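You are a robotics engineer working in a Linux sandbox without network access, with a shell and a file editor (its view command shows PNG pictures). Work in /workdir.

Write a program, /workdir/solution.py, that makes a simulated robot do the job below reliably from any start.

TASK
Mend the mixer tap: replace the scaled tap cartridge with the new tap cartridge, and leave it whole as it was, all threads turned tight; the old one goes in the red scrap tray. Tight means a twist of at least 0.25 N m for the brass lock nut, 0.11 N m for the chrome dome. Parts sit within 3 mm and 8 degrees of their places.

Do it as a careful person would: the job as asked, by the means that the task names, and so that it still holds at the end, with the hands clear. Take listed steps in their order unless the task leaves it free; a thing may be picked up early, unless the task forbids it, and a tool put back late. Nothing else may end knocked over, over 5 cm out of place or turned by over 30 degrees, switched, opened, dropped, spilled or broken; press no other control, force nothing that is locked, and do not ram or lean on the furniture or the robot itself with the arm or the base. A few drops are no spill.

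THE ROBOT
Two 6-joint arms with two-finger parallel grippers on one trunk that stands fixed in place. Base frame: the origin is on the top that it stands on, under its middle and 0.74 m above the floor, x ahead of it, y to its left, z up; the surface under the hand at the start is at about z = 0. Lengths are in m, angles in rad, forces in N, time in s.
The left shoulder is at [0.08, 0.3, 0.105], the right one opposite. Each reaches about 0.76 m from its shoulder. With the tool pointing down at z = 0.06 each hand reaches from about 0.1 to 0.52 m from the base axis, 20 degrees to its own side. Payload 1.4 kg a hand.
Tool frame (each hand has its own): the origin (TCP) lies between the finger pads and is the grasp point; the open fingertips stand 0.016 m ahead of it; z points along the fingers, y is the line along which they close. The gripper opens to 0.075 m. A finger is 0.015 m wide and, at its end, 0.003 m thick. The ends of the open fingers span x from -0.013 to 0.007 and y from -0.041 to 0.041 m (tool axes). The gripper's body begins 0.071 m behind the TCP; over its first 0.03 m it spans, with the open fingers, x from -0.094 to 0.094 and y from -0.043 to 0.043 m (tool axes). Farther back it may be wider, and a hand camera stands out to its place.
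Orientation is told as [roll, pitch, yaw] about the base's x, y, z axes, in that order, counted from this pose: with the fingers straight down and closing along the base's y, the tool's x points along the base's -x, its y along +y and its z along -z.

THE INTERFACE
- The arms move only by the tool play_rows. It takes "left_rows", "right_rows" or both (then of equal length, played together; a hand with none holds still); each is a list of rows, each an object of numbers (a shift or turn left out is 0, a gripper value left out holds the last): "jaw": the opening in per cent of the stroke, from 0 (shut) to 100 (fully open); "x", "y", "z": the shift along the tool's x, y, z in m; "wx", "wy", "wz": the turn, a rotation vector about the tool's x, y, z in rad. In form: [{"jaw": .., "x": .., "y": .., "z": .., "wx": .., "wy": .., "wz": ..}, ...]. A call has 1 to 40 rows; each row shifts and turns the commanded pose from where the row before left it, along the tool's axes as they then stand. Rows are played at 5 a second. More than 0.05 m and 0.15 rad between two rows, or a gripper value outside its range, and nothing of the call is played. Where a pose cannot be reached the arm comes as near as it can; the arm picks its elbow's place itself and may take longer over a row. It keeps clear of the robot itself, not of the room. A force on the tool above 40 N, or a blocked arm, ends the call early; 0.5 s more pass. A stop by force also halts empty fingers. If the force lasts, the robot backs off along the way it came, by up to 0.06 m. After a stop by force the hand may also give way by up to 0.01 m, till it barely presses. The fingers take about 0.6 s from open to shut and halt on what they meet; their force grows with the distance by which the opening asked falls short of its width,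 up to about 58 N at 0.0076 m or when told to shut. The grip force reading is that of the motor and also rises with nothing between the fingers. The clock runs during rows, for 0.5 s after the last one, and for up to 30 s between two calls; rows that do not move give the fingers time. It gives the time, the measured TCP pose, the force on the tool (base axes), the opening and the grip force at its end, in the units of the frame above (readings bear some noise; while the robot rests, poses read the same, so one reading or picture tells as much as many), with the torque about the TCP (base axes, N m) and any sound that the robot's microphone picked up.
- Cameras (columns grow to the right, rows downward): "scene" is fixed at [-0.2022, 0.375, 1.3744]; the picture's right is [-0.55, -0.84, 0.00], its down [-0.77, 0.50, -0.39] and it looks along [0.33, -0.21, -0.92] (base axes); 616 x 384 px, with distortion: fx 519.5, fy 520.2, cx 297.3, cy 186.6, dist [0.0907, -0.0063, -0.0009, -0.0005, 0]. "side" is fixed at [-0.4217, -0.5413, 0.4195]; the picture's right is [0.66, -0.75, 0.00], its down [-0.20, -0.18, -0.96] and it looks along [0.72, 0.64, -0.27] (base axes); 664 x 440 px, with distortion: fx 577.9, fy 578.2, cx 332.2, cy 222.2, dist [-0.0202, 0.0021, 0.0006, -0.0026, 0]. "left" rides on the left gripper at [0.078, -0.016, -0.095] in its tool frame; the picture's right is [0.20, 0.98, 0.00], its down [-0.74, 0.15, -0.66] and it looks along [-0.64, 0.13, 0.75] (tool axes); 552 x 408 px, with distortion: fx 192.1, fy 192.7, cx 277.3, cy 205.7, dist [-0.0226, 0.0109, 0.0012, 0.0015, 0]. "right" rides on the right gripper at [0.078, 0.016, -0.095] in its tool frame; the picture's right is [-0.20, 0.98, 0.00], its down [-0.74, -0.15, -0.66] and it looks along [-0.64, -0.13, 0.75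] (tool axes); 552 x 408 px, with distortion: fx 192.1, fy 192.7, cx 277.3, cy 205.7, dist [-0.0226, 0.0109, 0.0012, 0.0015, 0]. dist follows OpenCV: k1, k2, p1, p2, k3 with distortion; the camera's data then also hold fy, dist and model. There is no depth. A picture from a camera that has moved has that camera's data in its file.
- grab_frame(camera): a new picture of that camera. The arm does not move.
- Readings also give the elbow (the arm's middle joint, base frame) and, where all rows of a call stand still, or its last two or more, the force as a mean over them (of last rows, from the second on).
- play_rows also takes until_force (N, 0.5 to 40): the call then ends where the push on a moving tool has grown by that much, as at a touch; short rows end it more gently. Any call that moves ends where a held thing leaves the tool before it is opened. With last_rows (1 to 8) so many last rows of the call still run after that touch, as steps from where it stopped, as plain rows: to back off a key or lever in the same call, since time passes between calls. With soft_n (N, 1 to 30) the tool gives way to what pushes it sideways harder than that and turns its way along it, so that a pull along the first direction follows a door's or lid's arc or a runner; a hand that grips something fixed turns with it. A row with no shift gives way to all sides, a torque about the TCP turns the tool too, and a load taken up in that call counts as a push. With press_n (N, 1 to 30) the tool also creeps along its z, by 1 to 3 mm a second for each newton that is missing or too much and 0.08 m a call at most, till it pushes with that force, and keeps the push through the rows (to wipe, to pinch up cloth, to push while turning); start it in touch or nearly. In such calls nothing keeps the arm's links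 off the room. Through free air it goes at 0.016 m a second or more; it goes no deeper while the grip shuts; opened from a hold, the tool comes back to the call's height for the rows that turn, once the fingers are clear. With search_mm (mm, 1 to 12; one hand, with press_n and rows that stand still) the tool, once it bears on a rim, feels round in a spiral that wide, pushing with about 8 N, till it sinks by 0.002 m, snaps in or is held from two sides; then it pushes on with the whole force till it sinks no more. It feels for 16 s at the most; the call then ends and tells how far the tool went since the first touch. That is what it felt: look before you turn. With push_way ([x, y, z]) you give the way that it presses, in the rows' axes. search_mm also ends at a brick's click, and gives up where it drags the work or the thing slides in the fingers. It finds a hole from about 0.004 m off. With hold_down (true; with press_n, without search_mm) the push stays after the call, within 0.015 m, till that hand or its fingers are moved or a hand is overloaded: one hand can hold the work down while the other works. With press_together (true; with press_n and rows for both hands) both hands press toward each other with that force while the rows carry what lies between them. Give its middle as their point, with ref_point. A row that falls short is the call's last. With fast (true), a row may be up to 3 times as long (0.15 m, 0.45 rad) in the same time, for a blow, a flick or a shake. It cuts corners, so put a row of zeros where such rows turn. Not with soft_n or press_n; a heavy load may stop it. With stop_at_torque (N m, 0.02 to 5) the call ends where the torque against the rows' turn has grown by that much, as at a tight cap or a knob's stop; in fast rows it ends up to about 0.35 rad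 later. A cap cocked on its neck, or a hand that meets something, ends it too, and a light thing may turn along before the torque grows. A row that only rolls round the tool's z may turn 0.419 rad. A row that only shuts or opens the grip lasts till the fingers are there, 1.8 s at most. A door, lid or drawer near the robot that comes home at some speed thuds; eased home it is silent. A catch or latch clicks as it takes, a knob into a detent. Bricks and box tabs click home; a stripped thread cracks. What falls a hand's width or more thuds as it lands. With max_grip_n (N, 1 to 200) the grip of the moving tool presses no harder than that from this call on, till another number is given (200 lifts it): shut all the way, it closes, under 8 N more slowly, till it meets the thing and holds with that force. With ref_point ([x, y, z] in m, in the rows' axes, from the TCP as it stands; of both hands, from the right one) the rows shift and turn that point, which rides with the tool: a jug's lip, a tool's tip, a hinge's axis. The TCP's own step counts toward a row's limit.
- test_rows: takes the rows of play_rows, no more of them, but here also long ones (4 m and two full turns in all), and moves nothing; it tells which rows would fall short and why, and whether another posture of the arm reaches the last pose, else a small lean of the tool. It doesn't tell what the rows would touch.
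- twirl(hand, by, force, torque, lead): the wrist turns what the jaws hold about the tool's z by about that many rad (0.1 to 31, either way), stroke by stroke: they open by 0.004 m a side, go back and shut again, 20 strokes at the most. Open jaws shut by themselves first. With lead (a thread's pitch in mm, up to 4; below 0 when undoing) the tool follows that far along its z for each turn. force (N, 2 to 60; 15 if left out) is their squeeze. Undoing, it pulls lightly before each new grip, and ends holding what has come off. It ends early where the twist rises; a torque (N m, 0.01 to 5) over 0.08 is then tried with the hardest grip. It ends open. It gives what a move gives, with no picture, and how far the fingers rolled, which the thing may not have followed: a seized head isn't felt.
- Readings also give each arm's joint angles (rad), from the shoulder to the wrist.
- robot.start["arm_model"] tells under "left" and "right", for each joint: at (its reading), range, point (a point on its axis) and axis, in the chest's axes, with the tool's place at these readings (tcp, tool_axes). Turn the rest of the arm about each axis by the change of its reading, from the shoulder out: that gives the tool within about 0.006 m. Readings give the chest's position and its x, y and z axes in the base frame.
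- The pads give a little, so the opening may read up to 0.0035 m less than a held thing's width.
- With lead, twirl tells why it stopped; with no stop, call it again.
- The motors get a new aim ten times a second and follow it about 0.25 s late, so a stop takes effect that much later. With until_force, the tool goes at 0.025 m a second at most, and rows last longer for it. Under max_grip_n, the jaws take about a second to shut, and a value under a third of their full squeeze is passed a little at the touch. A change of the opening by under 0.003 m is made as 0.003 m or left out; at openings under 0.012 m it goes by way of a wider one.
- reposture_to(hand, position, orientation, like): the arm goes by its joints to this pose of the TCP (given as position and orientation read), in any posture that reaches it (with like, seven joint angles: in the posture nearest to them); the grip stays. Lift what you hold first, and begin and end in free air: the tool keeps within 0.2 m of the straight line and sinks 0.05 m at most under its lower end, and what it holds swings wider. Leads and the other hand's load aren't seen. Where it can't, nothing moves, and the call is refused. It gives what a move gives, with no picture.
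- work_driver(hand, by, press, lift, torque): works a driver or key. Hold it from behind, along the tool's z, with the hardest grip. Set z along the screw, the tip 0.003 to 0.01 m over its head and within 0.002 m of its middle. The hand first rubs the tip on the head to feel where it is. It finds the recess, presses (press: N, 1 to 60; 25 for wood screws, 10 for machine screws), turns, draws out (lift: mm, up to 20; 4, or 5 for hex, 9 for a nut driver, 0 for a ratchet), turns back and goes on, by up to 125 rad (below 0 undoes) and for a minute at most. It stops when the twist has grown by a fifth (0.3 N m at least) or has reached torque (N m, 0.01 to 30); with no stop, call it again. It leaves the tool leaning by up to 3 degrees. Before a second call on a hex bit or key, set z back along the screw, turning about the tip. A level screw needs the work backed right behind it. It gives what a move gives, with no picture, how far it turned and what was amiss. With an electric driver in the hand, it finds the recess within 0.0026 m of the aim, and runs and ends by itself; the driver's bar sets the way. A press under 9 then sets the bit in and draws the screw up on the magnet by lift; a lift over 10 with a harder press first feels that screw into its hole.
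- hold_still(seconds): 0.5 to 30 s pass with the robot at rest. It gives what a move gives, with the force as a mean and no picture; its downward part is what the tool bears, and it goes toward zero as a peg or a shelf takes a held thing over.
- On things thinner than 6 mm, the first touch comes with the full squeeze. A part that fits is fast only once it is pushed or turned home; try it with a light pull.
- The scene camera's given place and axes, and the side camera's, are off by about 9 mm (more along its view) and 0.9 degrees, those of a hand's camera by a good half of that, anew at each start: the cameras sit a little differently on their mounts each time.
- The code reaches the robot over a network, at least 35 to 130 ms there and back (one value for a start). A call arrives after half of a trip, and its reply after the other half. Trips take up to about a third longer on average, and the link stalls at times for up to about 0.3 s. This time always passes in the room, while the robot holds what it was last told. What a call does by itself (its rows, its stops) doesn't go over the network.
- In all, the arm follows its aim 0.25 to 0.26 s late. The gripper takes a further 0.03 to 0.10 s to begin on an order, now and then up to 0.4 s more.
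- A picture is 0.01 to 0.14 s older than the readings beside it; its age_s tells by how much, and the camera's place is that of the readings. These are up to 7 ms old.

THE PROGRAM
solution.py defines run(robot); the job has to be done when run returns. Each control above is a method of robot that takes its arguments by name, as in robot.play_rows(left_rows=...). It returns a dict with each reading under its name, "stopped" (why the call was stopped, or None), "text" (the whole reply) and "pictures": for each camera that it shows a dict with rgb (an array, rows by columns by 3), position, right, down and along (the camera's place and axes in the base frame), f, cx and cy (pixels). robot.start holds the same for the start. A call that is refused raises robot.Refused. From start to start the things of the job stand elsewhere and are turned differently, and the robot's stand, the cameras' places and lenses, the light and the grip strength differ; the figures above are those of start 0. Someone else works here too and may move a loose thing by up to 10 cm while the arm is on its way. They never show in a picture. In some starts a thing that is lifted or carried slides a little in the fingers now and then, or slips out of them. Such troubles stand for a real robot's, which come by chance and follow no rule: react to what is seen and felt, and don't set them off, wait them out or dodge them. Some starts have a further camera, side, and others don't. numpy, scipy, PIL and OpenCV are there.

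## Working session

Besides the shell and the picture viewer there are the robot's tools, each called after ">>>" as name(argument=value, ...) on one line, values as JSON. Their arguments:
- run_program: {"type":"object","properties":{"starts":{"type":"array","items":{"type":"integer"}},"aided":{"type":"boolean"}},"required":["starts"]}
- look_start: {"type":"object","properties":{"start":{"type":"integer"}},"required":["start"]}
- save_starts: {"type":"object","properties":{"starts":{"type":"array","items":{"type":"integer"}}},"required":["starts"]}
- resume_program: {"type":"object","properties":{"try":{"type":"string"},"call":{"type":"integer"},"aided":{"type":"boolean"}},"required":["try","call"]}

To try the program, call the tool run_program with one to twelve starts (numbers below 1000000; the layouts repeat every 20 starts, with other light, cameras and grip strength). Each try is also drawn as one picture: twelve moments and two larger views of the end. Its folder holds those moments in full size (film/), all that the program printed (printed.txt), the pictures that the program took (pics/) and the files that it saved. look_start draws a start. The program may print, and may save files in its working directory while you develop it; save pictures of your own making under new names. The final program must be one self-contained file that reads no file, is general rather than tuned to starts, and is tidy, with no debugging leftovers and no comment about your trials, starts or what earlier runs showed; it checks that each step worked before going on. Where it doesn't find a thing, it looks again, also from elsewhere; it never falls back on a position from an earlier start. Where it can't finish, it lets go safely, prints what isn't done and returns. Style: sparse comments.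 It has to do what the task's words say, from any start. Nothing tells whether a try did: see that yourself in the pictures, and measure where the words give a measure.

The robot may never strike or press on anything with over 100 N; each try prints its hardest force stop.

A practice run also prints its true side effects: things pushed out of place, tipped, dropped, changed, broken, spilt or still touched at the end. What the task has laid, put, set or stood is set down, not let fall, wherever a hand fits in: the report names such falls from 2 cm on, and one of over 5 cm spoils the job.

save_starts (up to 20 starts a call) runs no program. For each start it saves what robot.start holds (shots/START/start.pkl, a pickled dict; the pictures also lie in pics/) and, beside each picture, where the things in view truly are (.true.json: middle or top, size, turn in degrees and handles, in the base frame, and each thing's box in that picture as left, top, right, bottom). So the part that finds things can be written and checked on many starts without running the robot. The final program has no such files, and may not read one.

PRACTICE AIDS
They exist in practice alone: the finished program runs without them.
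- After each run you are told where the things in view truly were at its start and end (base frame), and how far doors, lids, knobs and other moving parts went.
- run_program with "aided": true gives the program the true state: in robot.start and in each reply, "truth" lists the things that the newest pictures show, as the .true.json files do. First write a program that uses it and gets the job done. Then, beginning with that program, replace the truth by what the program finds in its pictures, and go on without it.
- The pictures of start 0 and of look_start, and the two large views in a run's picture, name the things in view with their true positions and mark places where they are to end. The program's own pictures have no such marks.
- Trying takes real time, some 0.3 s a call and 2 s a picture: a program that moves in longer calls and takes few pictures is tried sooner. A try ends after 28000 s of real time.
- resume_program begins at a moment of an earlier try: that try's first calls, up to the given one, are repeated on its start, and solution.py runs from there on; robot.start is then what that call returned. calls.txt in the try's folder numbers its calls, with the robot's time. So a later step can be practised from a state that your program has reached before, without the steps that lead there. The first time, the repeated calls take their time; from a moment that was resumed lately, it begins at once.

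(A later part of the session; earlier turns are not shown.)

View /workdir/v/scenes0.png

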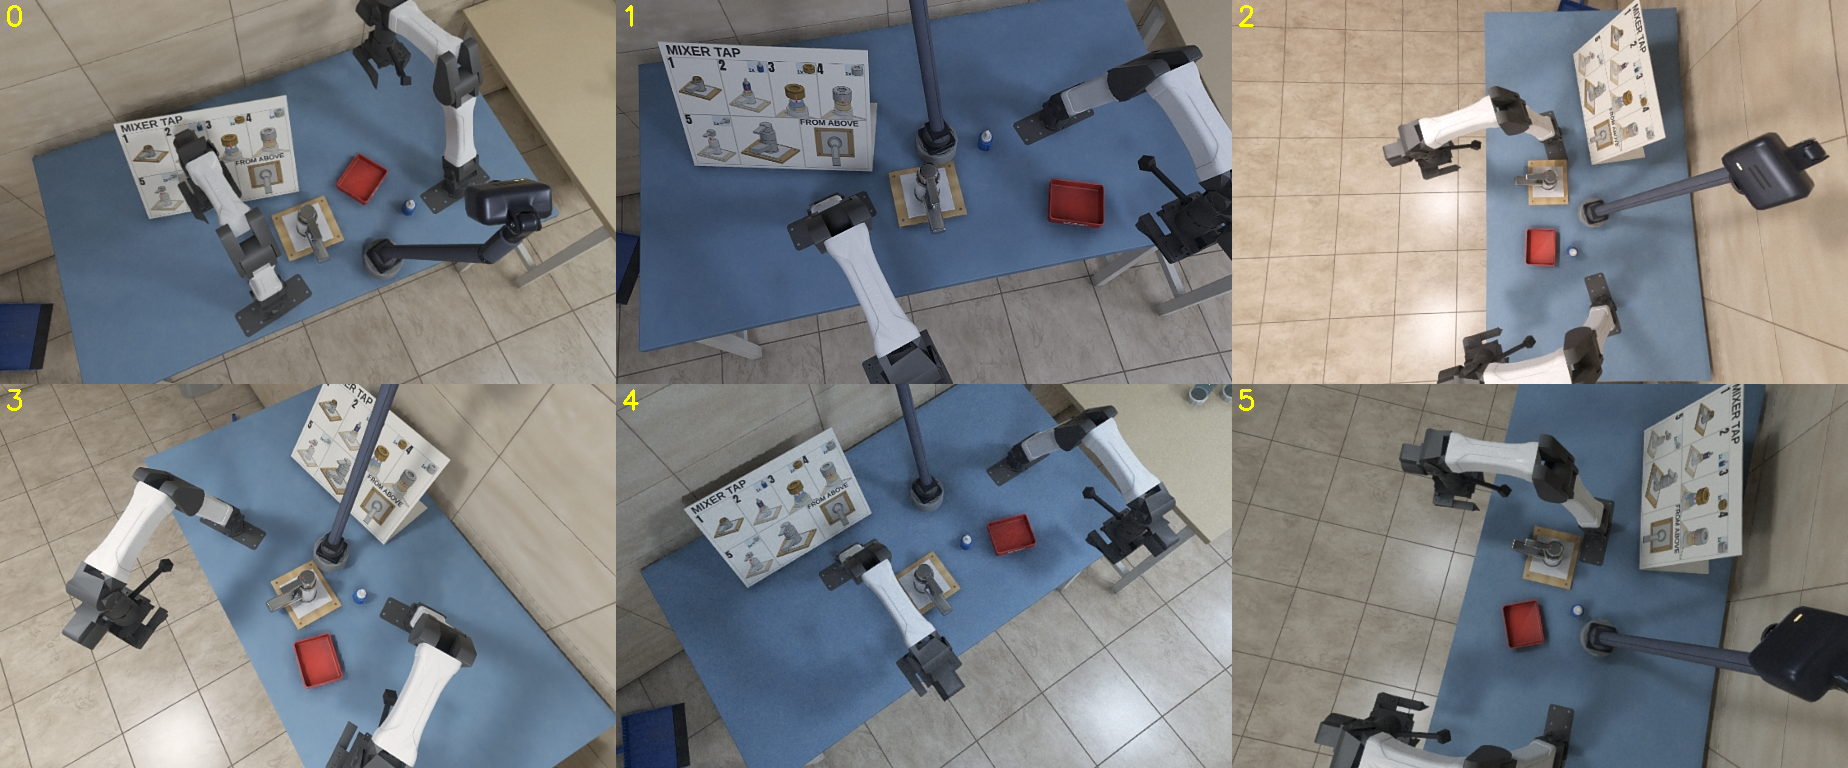

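View /workdir/v/scenes1.png

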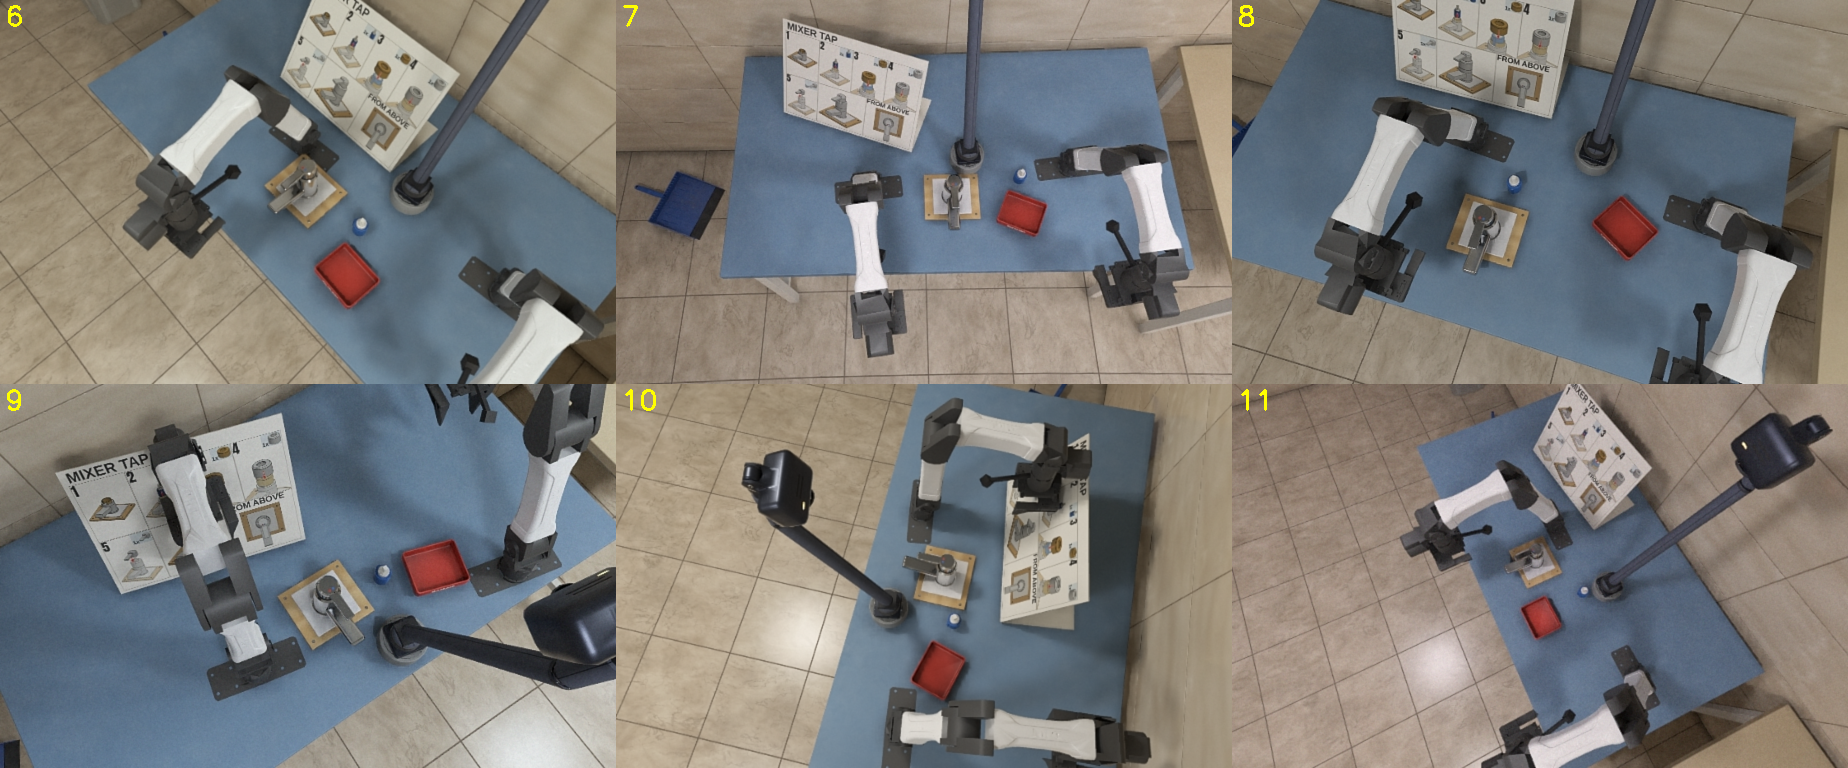

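View /workdir/v/scenes2.png

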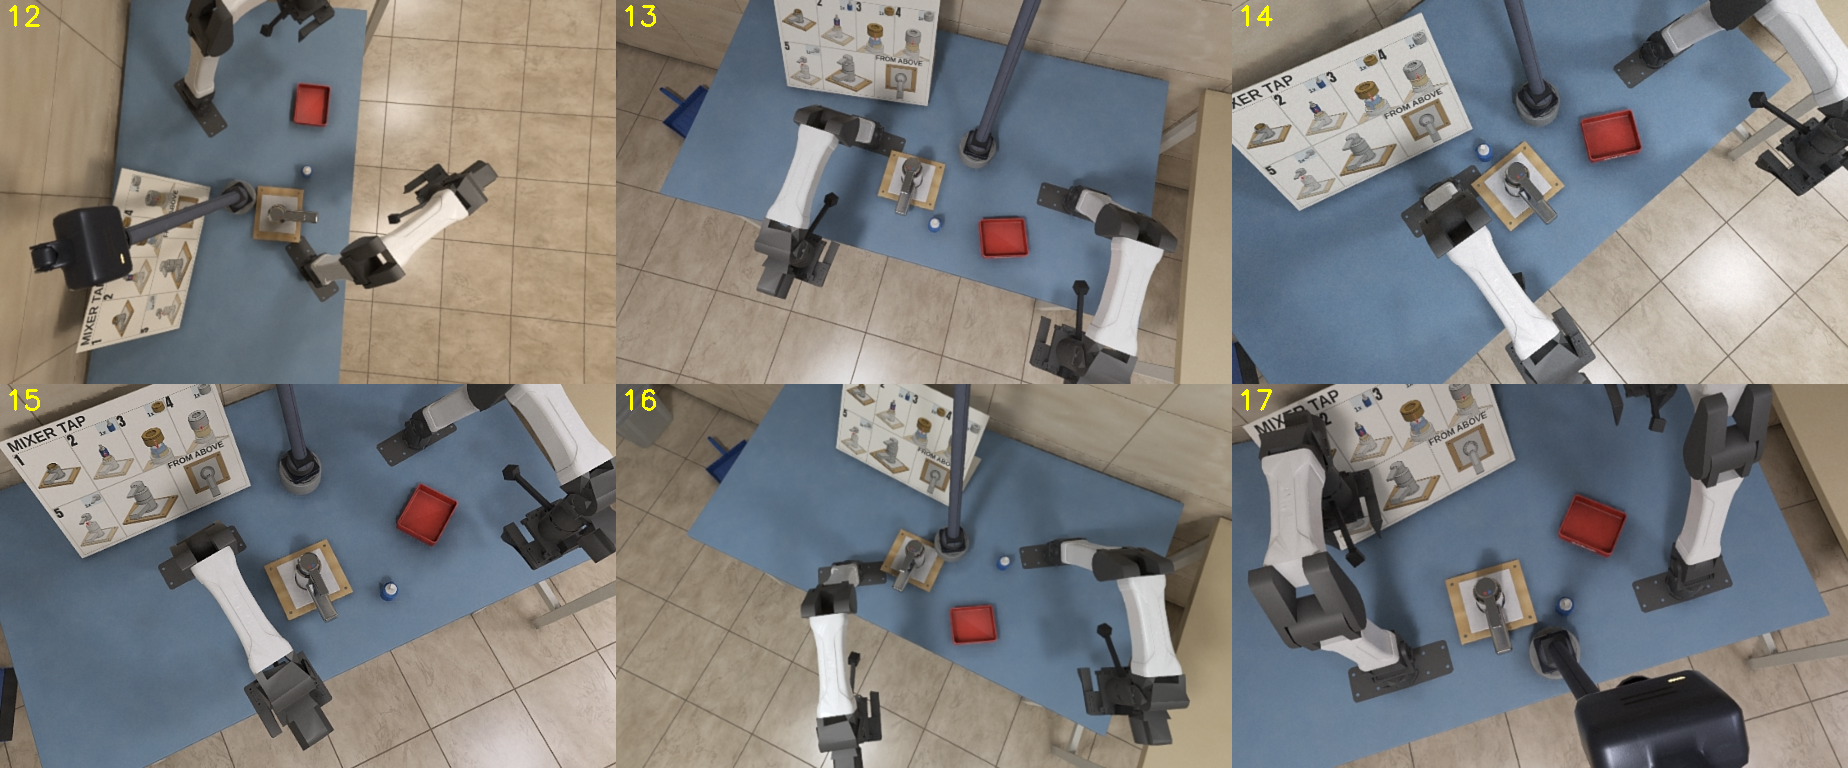

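View /workdir/v/scenes3.png

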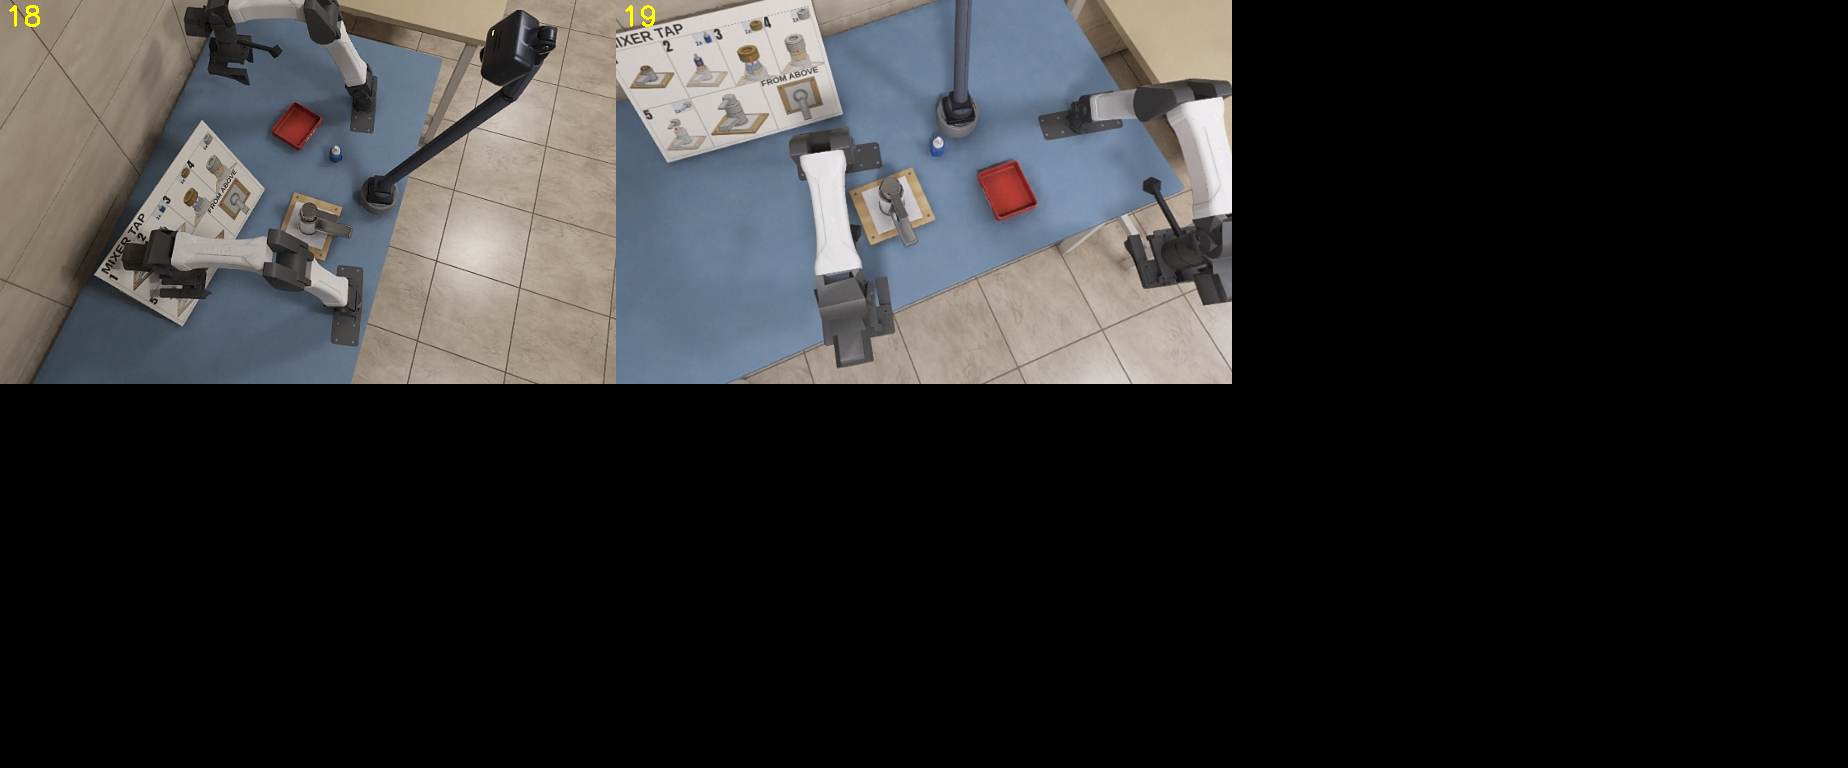

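```bash
cd /workdir; cat > dev/z.py <<'E'
import sys,cv2
# z.py in out x0 y0 x1 y1 scale
a=sys.argv
im=cv2.imread(a[1]); x0,y0,x1,y1=map(int,a[3:7]); s=float(a[7])
cv2.imwrite(a[2],cv2.resize(im[y0:y1,x0:x1],None,fx=s,fy=s,interpolation=cv2.INTER_CUBIC))
E
python3 dev/z.py shots/1/pics/000_scene.png v/a.png 30 30 270 180 6
cat > dev/s2.py <<'E'
import pickle,json,numpy as np,cv2
ims=[]
for i in range(20):
    s=pickle.load(open(f'shots/{i}/start.pkl','rb'))
    im=s['pictures']['side']['rgb'][:,:,::-1]
    T={t['name']:t for t in json.load(open(f'shots/{i}/pics/000_side.true.json'))['things'] if 'box' in t}
    row=[]
    for n,r in (('chrome dome',60),('new tap cartridge',40)):
        if n in T:
            b=T[n]['box'];c=((b[0]+b[2])/2,(b[1]+b[3])/2+(10 if r==60 else 0))
            p=cv2.getRectSubPix(np.ascontiguousarray(im),(r*2 if r==60 else 50,r*2 if r==60 else 80),c)
            row.append(cv2.resize(p,(300,300) if r==60 else (160,300),interpolation=cv2.INTER_CUBIC))
        else: row.append(np.zeros((300,300 if r==60 else 160,3),np.uint8))
    g=np.hstack(row);cv2.putText(g,str(i),(5,25),0,0.9,(0,255,255),2);ims.append(g)
cv2.imwrite('v/b.png',np.vstack([np.hstack(ims[k:k+4]) for k in range(0,20,4)]))
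E
python3 dev/s2.py
```

```text
(no output)
```

View /workdir/v/a.png

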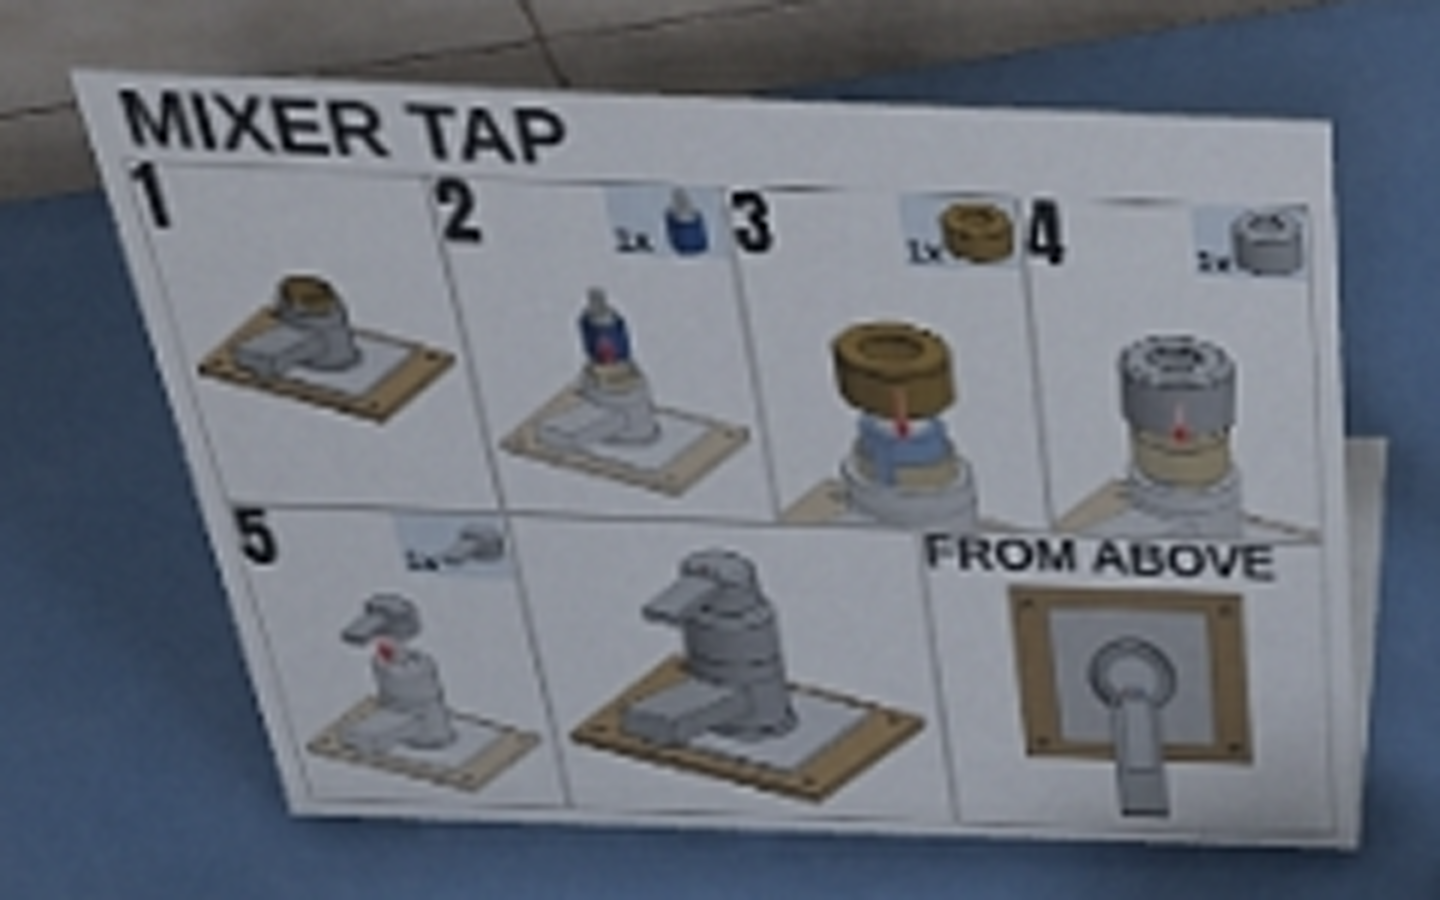

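View /workdir/v/b.png

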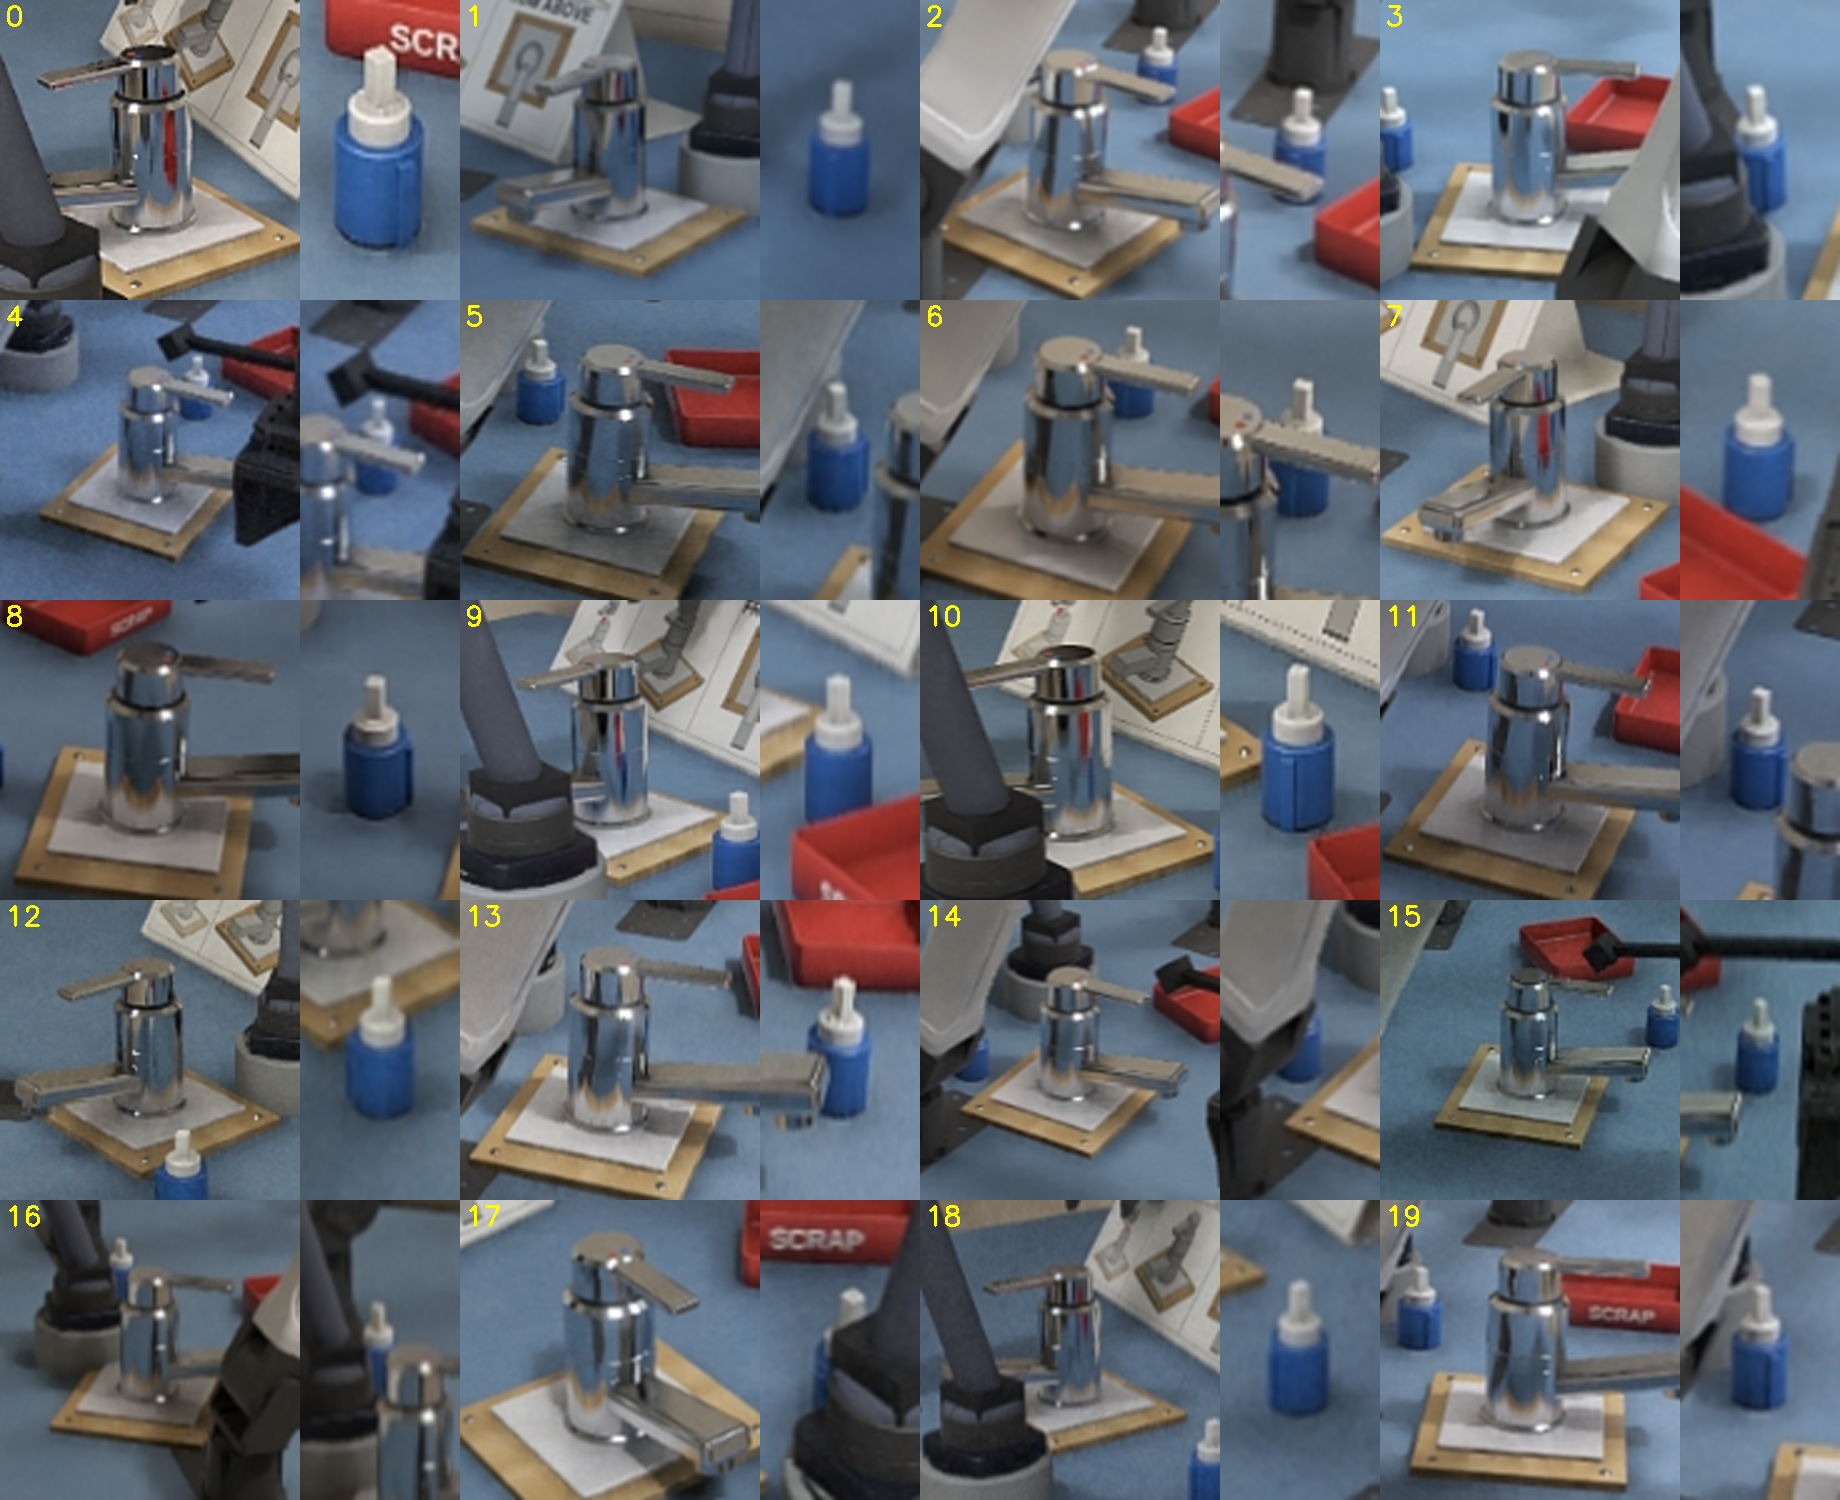

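```bash
cd /workdir; cat > solution.py <<'E'
import numpy as np, os, pickle, time
from scipy.spatial.transform import Rotation as Ro
R0=np.diag([-1.,1,-1])
def rot(o): return Ro.from_euler('xyz',o).as_matrix()@R0
def Rz(a): return Ro.from_rotvec([0,0,a]).as_matrix()
def rows_to(p0,Ra,p1,Rb,step=0.02,ang=0.12):
    w=Ro.from_matrix(Ra.T@Rb).as_rotvec(); d=p1-p0
    n=int(max(1,np.ceil(np.linalg.norm(d)/step),np.ceil(np.linalg.norm(w)/ang)))
    out=[];R=Ra
    for i in range(n):
        s=R.T@d/n
        out.append(dict(x=s[0],y=s[1],z=s[2],wx=w[0]/n,wy=w[1]/n,wz=w[2]/n))
        R=R@Ro.from_rotvec(w/n).as_matrix()
    return out
def run(robot):
    print(os.getcwd(), os.listdir('.'), os.path.exists('/workdir/dev'))
    print([a for a in dir(robot) if not a.startswith('_')])
    s=robot.start
    print(s['truth'])
    p=np.array(s['right_position']);R=rot(s['right_orientation'])
    tap=np.array([0.228,-0.162,0])
    def go(p1,R1):
        nonlocal p,R
        rows=rows_to(p,R,p1,R1)
        t=robot.test_rows(right_rows=rows); print('TEST',t['text'])
        t0=time.time()
        r=robot.play_rows(right_rows=rows)
        print(time.time()-t0,'cmd',p1,list(r['pictures']),list(r)); print(r['text'])
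        p,R=p1,R1
        return r
    go(p+[0,0,0.04],R)
    go(tap+[0,0,0.165],Rz(0.7)@R0)
    r=robot.grab_frame(camera='right'); print(r['text'],r.get('truth'))
    go(tap+[0,0,0.165],Rz(1.57)@R0)
    robot.grab_frame(camera='right')
    go(tap+[0,0,0.165],Rz(0)@R0)
    robot.grab_frame(camera='right')
    go(tap+[0,0,0.165],Rz(-0.8)@R0)
    robot.grab_frame(camera='right')
    robot.grab_frame(camera='side')
E
```

```text
(no output)
```

>>> run_program(starts=[4], aided=true)

```text
start 4: the program ran to its end; ended at 13 s after 15 calls; force stops 0; side effects: none; picture: runs/003_start4/film.png
truly, at the start (base frame, m): new tap cartridge middle [0.193, 0.011, 0.032], turned -155.0 degrees; chrome dome middle [0.228, -0.162, 0.085], turned 91.0 degrees; tap lever middle [0.256, -0.161, 0.117], turned 91.0 degrees; red scrap tray top [0.246, 0.133, 0.004], turned -109.0 degrees; red scrap tray middle [0.246, 0.133, 0.014], turned 71.0 degrees
truly, at the end (base frame, m): new tap cartridge middle [0.193, 0.011, 0.032], turned -155.0 degrees; chrome dome middle [0.228, -0.162, 0.085], turned 91.0 degrees; tap lever middle [0.256, -0.161, 0.117], turned 91.0 degrees; red scrap tray top [0.246, 0.133, 0.004], turned -109.0 degrees; red scrap tray middle [0.246, 0.133, 0.014], turned 71.0 degrees; leaflet middle [-0.142, -0.379, 0.133], turned 90.0 degrees
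20824337005615 cmd [ 0.228 -0.162  0.165] [] ['stopped', 'text', 'clock', 'left_position', 'left_orientation', 'left_force', 'left_moment', 'left_grip_width', 'left_grasp_force', 'left_joint angles', 'left_elbow', 'right_position', 'right_orientation', 'right_force', 'right_moment', 'right_grip_width', 'right_grasp_force', 'right_joint angles', 'right_elbow', "right joints allow a turn about the tool's z of", 'chest position', 'chest axes', 'truth', 'pictures']
clock: 10.3
left_position: [0.397, 0.2944, 0.1217]
left_orientation: [-0.009, 0.007, 0.0]
left_force: [0.4, 0.5, -0.4]
left_moment: [-0.01, -0.02, 0.02]
left_grip_width: 0.075
left_grasp_force: 0.0
left_joint angles: [0.01, 0.433, 0.0, 1.309, 1.405, 1.562, 0.01]
left_elbow: [0.1911, 0.299, 0.3451]
right_position: [0.2292, -0.1601, 0.1496]
right_orientation: [-0.002, 0.0, 0.011]
right_force: [1.2, 0.8, 0.3]
right_moment: [-0.02, 0.02, 0.06]
right_grip_width: 0.075
right_grasp_force: 0.1
right_joint angles: [0.583, -0.061, 0.0, 1.787, 1.415, 1.573, 0.572]
right_elbow: [0.063, -0.298, 0.3692]
right joints allow a turn about the tool's z of: [1.396, -2.793]
chest position: [-0.0001, -0.0001, 0.1049]
chest axes: [[1.0, 0.0, 0.0], [0.0, 1.0, 0.0], [0.0, 0.0, 1.0]]
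TEST every row is in reach
1.007223129272461 cmd [ 0.228 -0.162  0.165] [] ['stopped', 'text', 'clock', 'left_position', 'left_orientation', 'left_force', 'left_moment', 'left_grip_width', 'left_grasp_force', 'left_joint angles', 'left_elbow', 'right_position', 'right_orientation', 'right_force', 'right_moment', 'right_grip_width', 'right_grasp_force', 'right_joint angles', 'right_elbow', "right joints allow a turn about the tool's z of", 'chest position', 'chest axes', 'truth', 'pictures']
clock: 12.6
left_position: [0.397, 0.2944, 0.1217]
left_orientation: [-0.009, 0.007, 0.0]
left_force: [-0.3, 0.6, 0.3]
left_moment: [-0.02, 0.02, -0.01]
left_grip_width: 0.075
left_grasp_force: 0.0
left_joint angles: [0.01, 0.433, 0.0, 1.309, 1.405, 1.562, 0.01]
left_elbow: [0.1911, 0.299, 0.3451]
right_position: [0.23, -0.16, 0.1501]
right_orientation: [0.012, -0.003, -0.79]
right_force: [1.3, 0.6, 0.3]
right_moment: [0.06, -0.01, 0.02]
right_grip_width: 0.075
right_grasp_force: 0.1
right_joint angles: [0.497, -0.175, 0.0, 1.885, 1.417, 1.571, 1.286]
right_elbow: [0.0372, -0.3121, 0.3651]
right joints allow a turn about the tool's z of: [0.698, -3.665]
chest position: [-0.0001, -0.0001, 0.1049]
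chest axes: [[1.0, 0.0, 0.0], [0.0, 1.0, 0.0], [0.0, 0.0, 1.0]]
```

```bash
cd /workdir; ls runs/003_start4 runs/003_start4/pics; cat runs/003_start4/calls.txt | cut -c1-200; grep -v "^left_\|^chest" runs/003_start4/printed.txt | cut -c1-400 | head -60
```

```text
runs/003_start4:
calls.txt
film
film.png
pics
printed.txt
solution.py

runs/003_start4/pics:
000_left.json
000_left.png
000_right.json
000_right.png
000_scene.json
000_scene.png
000_side.json
000_side.png
005_right.json
005_right.png
009_right.json
009_right.png
012_right.json
012_right.png
016_right.json
016_right.png
017_side.json
017_side.png
1 0.1 s test_rows
2 1.2 s play_rows
3 1.3 s test_rows
4 4.1 s play_rows
5 4.3 s grab_frame
6 4.4 s test_rows
7 6.6 s play_rows
8 6.8 s grab_frame
9 6.9 s test_rows
10 10.3 s play_rows
11 10.4 s grab_frame
12 10.6 s test_rows
13 12.6 s play_rows
14 12.8 s grab_frame
15 12.9 s grab_frame
/workdir/runs/003_start4 ['.link', 'solution.py', 'printed.txt', 'pics'] True
['Refused', 'start']
[{'name': 'new tap cartridge', 'centre': [0.193, 0.011, 0.032], 'size': [0.035, 0.038, 0.064], 'yaw': -155.0, 'tilt': 0, 'foot_top_z': [0.0, 0.064]}, {'name': 'chrome dome', 'centre': [0.228, -0.162, 0.085], 'size': [0.054, 0.054, 0.034], 'yaw': 91.0, 'tilt': 0, 'foot_top_z': [0.068, 0.102]}, {'name': 'tap lever', 'centre': [0.256, -0.161, 0.117], 'size': [0.042, 0.099, 0.027], 'yaw': 91.0, 'tilt'
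TEST right hand would fall short: row 2 (row 2: joint 4 at its end (1 is at the shoulder); short by 0.015 m and 0.0 rad; no clear posture reaches the last pose from here; it does with the tool turned by [0.192, -0.192, 0.0] rad about the base axes)
0.5128767490386963 cmd [ 0.3975 -0.2957  0.1649] [] ['stopped', 'text', 'clock', 'left_position', 'left_orientation', 'left_force', 'left_moment', 'left_grip_width', 'left_grasp_force', 'left_joint angles', 'left_elbow', 'right_position', 'right_orientation', 'right_force', 'right_moment', 'right_grip_width', 'right_grasp_force', 'right_joint angles', 'right_elbow', 'right hand out of reach, appro
clock: 1.2
right_position: [0.3959, -0.2956, 0.1513]
right_orientation: [0.007, 0.005, -0.003]
right_force: [-3.6, -0.1, -2.1]
right_moment: [-0.02, -0.02, 0.0]
right_grip_width: 0.075
right_grasp_force: 0.0
right_joint angles: [0.009, 0.445, 0.0, 1.175, 1.525, 1.564, 0.01]
right_elbow: [0.1941, -0.299, 0.3429]
right hand out of reach, approached as far as the arm can: row 2 (row 2: joint 4 at its end (1 is at the shoulder); short by 0.015 m and 0.0 rad)
right joints allow a turn about the tool's z of: [2.094, -2.094]
TEST every row is in reach
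1.3668112754821777 cmd [ 0.228 -0.162  0.165] [] ['stopped', 'text', 'clock', 'left_position', 'left_orientation', 'left_force', 'left_moment', 'left_grip_width', 'left_grasp_force', 'left_joint angles', 'left_elbow', 'right_position', 'right_orientation', 'right_force', 'right_moment', 'right_grip_width', 'right_grasp_force', 'right_joint angles', 'right_elbow', "right joints allow a turn about t
clock: 4.1
right_position: [0.2278, -0.1616, 0.1496]
right_orientation: [0.007, 0.001, 0.696]
right_force: [2.3, 1.3, 0.9]
right_moment: [0.02, 0.02, 0.03]
right_grip_width: 0.075
right_grasp_force: 0.0
right_joint angles: [0.688, -0.035, 0.0, 1.763, 1.415, 1.564, -0.009]
right_elbow: [0.0681, -0.2931, 0.3692]
right joints allow a turn about the tool's z of: [2.094, -2.094]
taken [{'name': 'new tap cartridge', 'centre': [0.193, 0.011, 0.032], 'size': [0.035, 0.038, 0.064], 'yaw': -155.0, 'tilt': 0, 'foot_top_z': [0.0, 0.064]}, {'name': 'chrome dome', 'centre': [0.228, -0.162, 0.085], 'size': [0.054, 0.054, 0.034], 'yaw': 91.0, 'tilt': 0, 'foot_top_z': [0.068, 0.102]}, {'name': 'tap lever', 'centre': [0.256, -0.161, 0.117], 'size': [0.042, 0.099, 0.027], 'yaw': 91.0, 
TEST every row is in reach
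1.0785799026489258 cmd [ 0.228 -0.162  0.165] [] ['stopped', 'text', 'clock', 'left_position', 'left_orientation', 'left_force', 'left_moment', 'left_grip_width', 'left_grasp_force', 'left_joint angles', 'left_elbow', 'right_position', 'right_orientation', 'right_force', 'right_moment', 'right_grip_width', 'right_grasp_force', 'right_joint angles', 'right_elbow', "right joints allow a turn about t
clock: 6.6
right_position: [0.2293, -0.1616, 0.1496]
right_orientation: [0.0, -0.002, 1.562]
right_force: [1.0, 1.7, 1.0]
right_moment: [0.0, 0.02, -0.01]
right_grip_width: 0.075
right_grasp_force: 0.0
right_joint angles: [0.82, -0.084, 0.0, 1.808, 1.417, 1.569, -0.742]
right_elbow: [0.0579, -0.3019, 0.3681]
right joints allow a turn about the tool's z of: [2.967, -1.222]
TEST every row is in reach
1.6620824337005615 cmd [ 0.228 -0.162  0.165] [] ['stopped', 'text', 'clock', 'left_position', 'left_orientation', 'left_force', 'left_moment', 'left_grip_width', 'left_grasp_force', 'left_joint angles', 'left_elbow', 'right_position', 'right_orientation', 'right_force', 'right_moment', 'right_grip_width', 'right_grasp_force', 'right_joint angles', 'right_elbow', "right joints allow a turn about t
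clock: 10.3
right_position: [0.2292, -0.1601, 0.1496]
right_orientation: [-0.002, 0.0, 0.011]
right_force: [1.2, 0.8, 0.3]
right_moment: [-0.02, 0.02, 0.06]
right_grip_width: 0.075
right_grasp_force: 0.1
right_joint angles: [0.583, -0.061, 0.0, 1.787, 1.415, 1.573, 0.572]
right_elbow: [0.063, -0.298, 0.3692]
right joints allow a turn about the tool's z of: [1.396, -2.793]
TEST every row is in reach
1.007223129272461 cmd [ 0.228 -0.162  0.165] [] ['stopped', 'text', 'clock', 'left_position', 'left_orientation', 'left_force', 'left_moment', 'left_grip_width', 'left_grasp_force', 'left_joint angles', 'left_elbow', 'right_position', 'right_orientation', 'right_force', 'right_moment', 'right_grip_width', 'right_grasp_force', 'right_joint angles', 'right_elbow', "right joints allow a turn about th
clock: 12.6
right_position: [0.23, -0.16, 0.1501]
right_orientation: [0.012, -0.003, -0.79]
right_force: [1.3, 0.6, 0.3]
right_moment: [0.06, -0.01, 0.02]
```

```bash
cd /workdir; cat > dev/m.py <<'E'
import sys,cv2,numpy as np
# m.py out cols scale [crop x0,y0,x1,y1 | -] files...
a=sys.argv; cols=int(a[2]); s=float(a[3]); crop=None if a[4]=='-' else list(map(int,a[4].split(',')))
ims=[]
for f in a[5:]:
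    im=cv2.imread(f)
    if crop: im=im[crop[1]:crop[3],crop[0]:crop[2]]
    im=cv2.resize(im,None,fx=s,fy=s,interpolation=cv2.INTER_CUBIC if s>1 else cv2.INTER_AREA)
    if ims: im=cv2.resize(im,ims[0].shape[1::-1])
    cv2.putText(im,f.split('/')[-1][:-4],(4,16),0,0.55,(0,255,255),1)
    ims.append(im)
while len(ims)%cols: ims.append(np.zeros_like(ims[0]))
cv2.imwrite(a[1],np.vstack([np.hstack(ims[k:k+cols]) for k in range(0,len(ims),cols)]))
E
P=runs/003_start4/pics; python3 dev/m.py v/a.png 2 1.5 - $P/005_right.png $P/009_right.png $P/012_right.png $P/016_right.png
```

```text
(no output)
```

View /workdir/v/a.png

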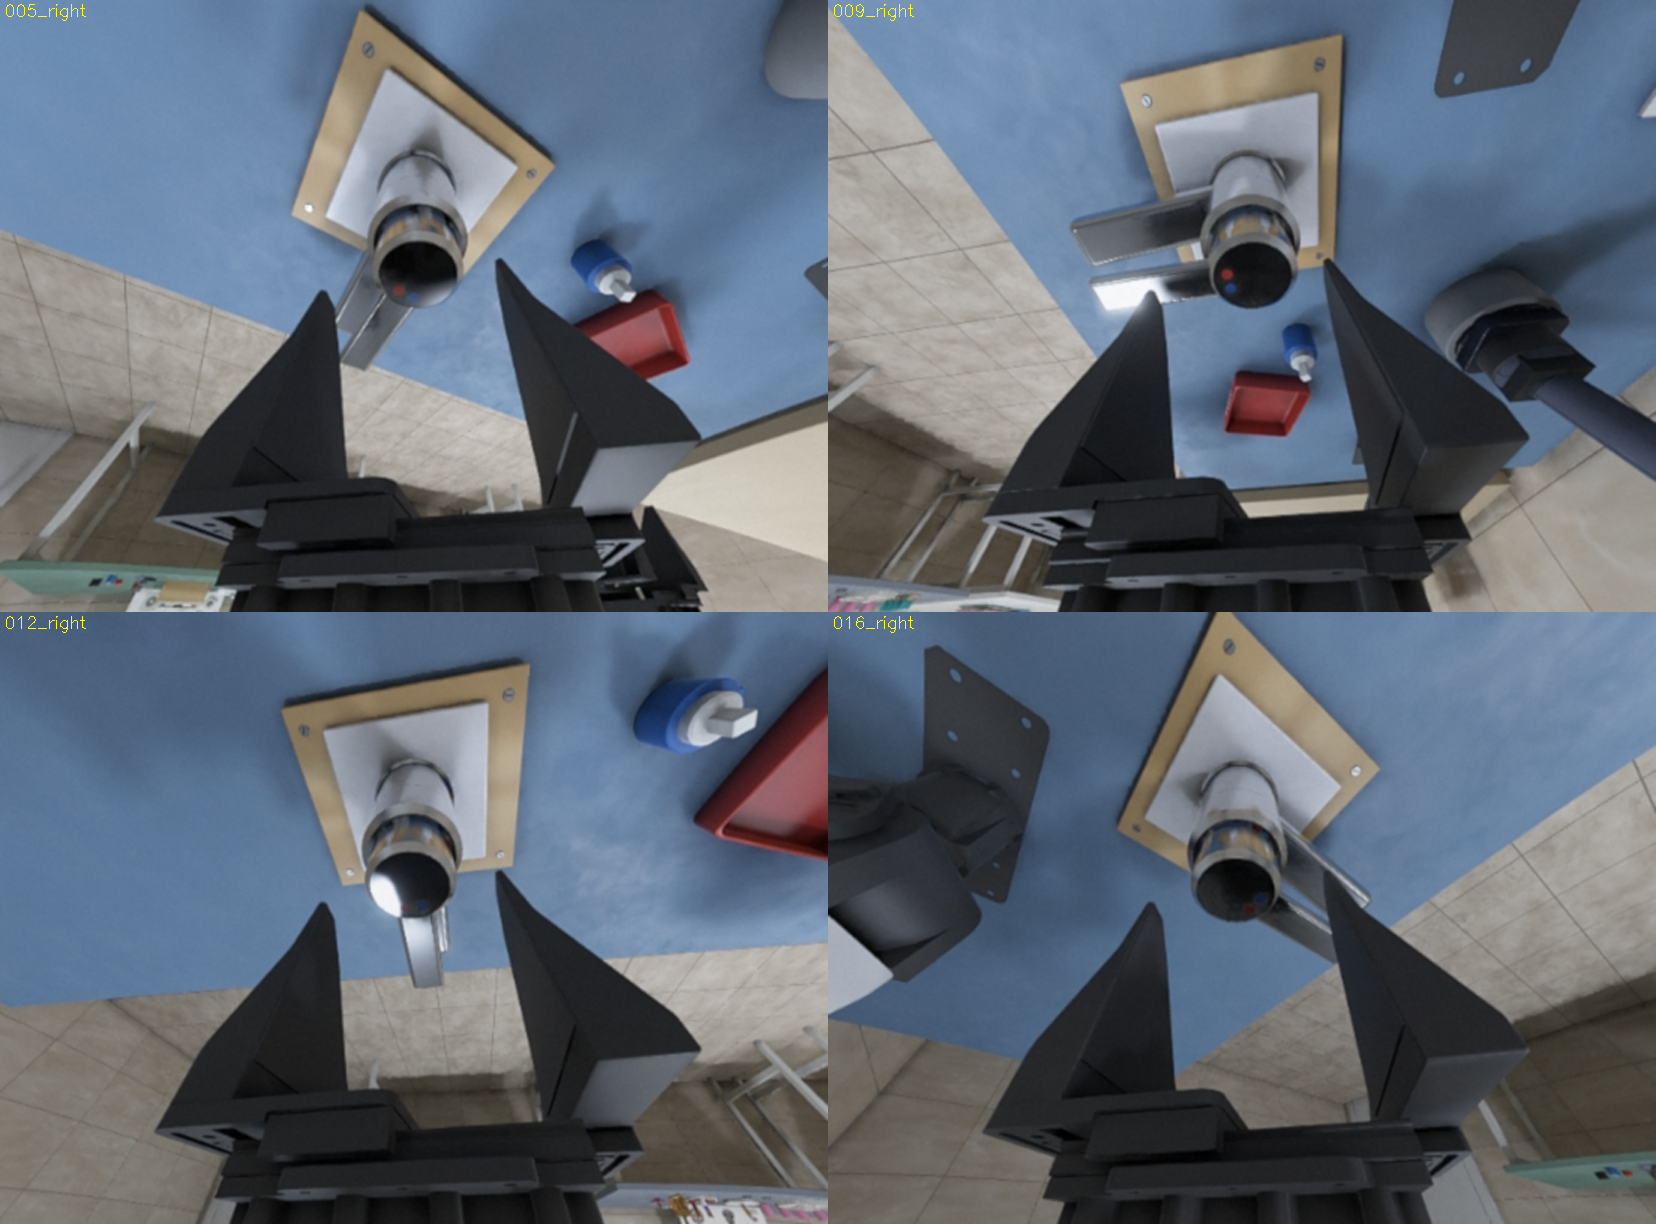

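```bash
cd /workdir; cat > dev/cam.py <<'E'
import numpy as np, cv2, json, pickle, glob
from scipy.spatial.transform import Rotation as Ro
def Rz(a): return Ro.from_rotvec([0,0,a]).as_matrix()
def ortho(R):
    u,_,vt=np.linalg.svd(R); return u@vt
class Cam:
    def __init__(s,d,rgb=None):
        s.rgb=d['rgb'] if rgb is None else rgb
        s.p=np.array(d['position'],float); s.R=ortho(np.array([d['right'],d['down'],d['along']],float).T)
        s.f=np.array([d['f'],d.get('fy',d['f'])]); s.c=np.array([d['cx'],d['cy']]); s.k=np.array(d.get('dist',[0]*5),float)
    def px(s,P,p=None,R=None):
        p=s.p if p is None else p; R=s.R if R is None else R
        q=(np.asarray(P,float)-p)@R
        x=q[...,0]/q[...,2];y=q[...,1]/q[...,2];r2=x*x+y*y;k=s.k
        g=1+k[0]*r2+k[1]*r2*r2+k[4]*r2**3
        return np.stack([x*g+2*k[2]*x*y+k[3]*(r2+2*x*x),y*g+k[2]*(r2+2*y*y)+2*k[3]*x*y],-1)*s.f+s.c
    def ray(s,uv):
        uv=np.asarray(uv,float);K=np.array([[s.f[0],0,s.c[0]],[0,s.f[1],s.c[1]],[0,0,1]])
        n=cv2.undistortPointsIter(uv.reshape(-1,1,2),K,s.k,None,None,(3,30,1e-9)).reshape(uv.shape)
        return np.concatenate([n,np.ones(n.shape[:-1]+(1,))],-1)@s.R.T
    def on(s,uv,z):
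        d=s.ray(uv); return s.p+d*((z-s.p[2])/d[...,2])[...,None]
def load(f):
    f=f[:-4] if f.endswith('.png') else f
    return Cam(json.load(open(f+'.json')),cv2.imread(f+'.png')[:,:,::-1].copy())
def truth(i):
    T={}
    for f in glob.glob(f'/workdir/shots/{i}/pics/*.true.json'):
        for t in json.load(open(f))['things']:
            if 'centre' in t: T[t['name']]=t
    return T
def rectify(c,o,yaw,z,half=0.12,res=0.0005):
    g=np.arange(-half,half,res);X,Y=np.meshgrid(g,-g)
    P=np.stack([X,Y,np.full_like(X,z)],-1)@Rz(yaw).T+[o[0],o[1],0]
    uv=c.px(P).astype(np.float32)
    return cv2.remap(c.rgb,uv[...,0],uv[...,1],cv2.INTER_CUBIC)
E
cat > dev/t.py <<'E'
from cam import *
ims=[]
for i in (1,8,9,17,14,19):
    T=truth(i);c=load(f'/workdir/shots/{i}/pics/000_scene');d=T['chrome dome']
    im=rectify(c,d['centre'],np.radians(d['yaw']-90),0.008)[:,:,::-1].copy()
    for k in range(0,480,40):
        cv2.line(im,(k,0),(k,8),(0,255,255));cv2.line(im,(0,k),(8,k),(0,255,255))
    cv2.drawMarker(im,(240,240),(0,0,255))
    ims.append(im)
cv2.imwrite('/workdir/v/a.png',np.vstack([np.hstack(ims[:3]),np.hstack(ims[3:])]))
E
cd dev; python3 t.py
```

```text
(no output)
```

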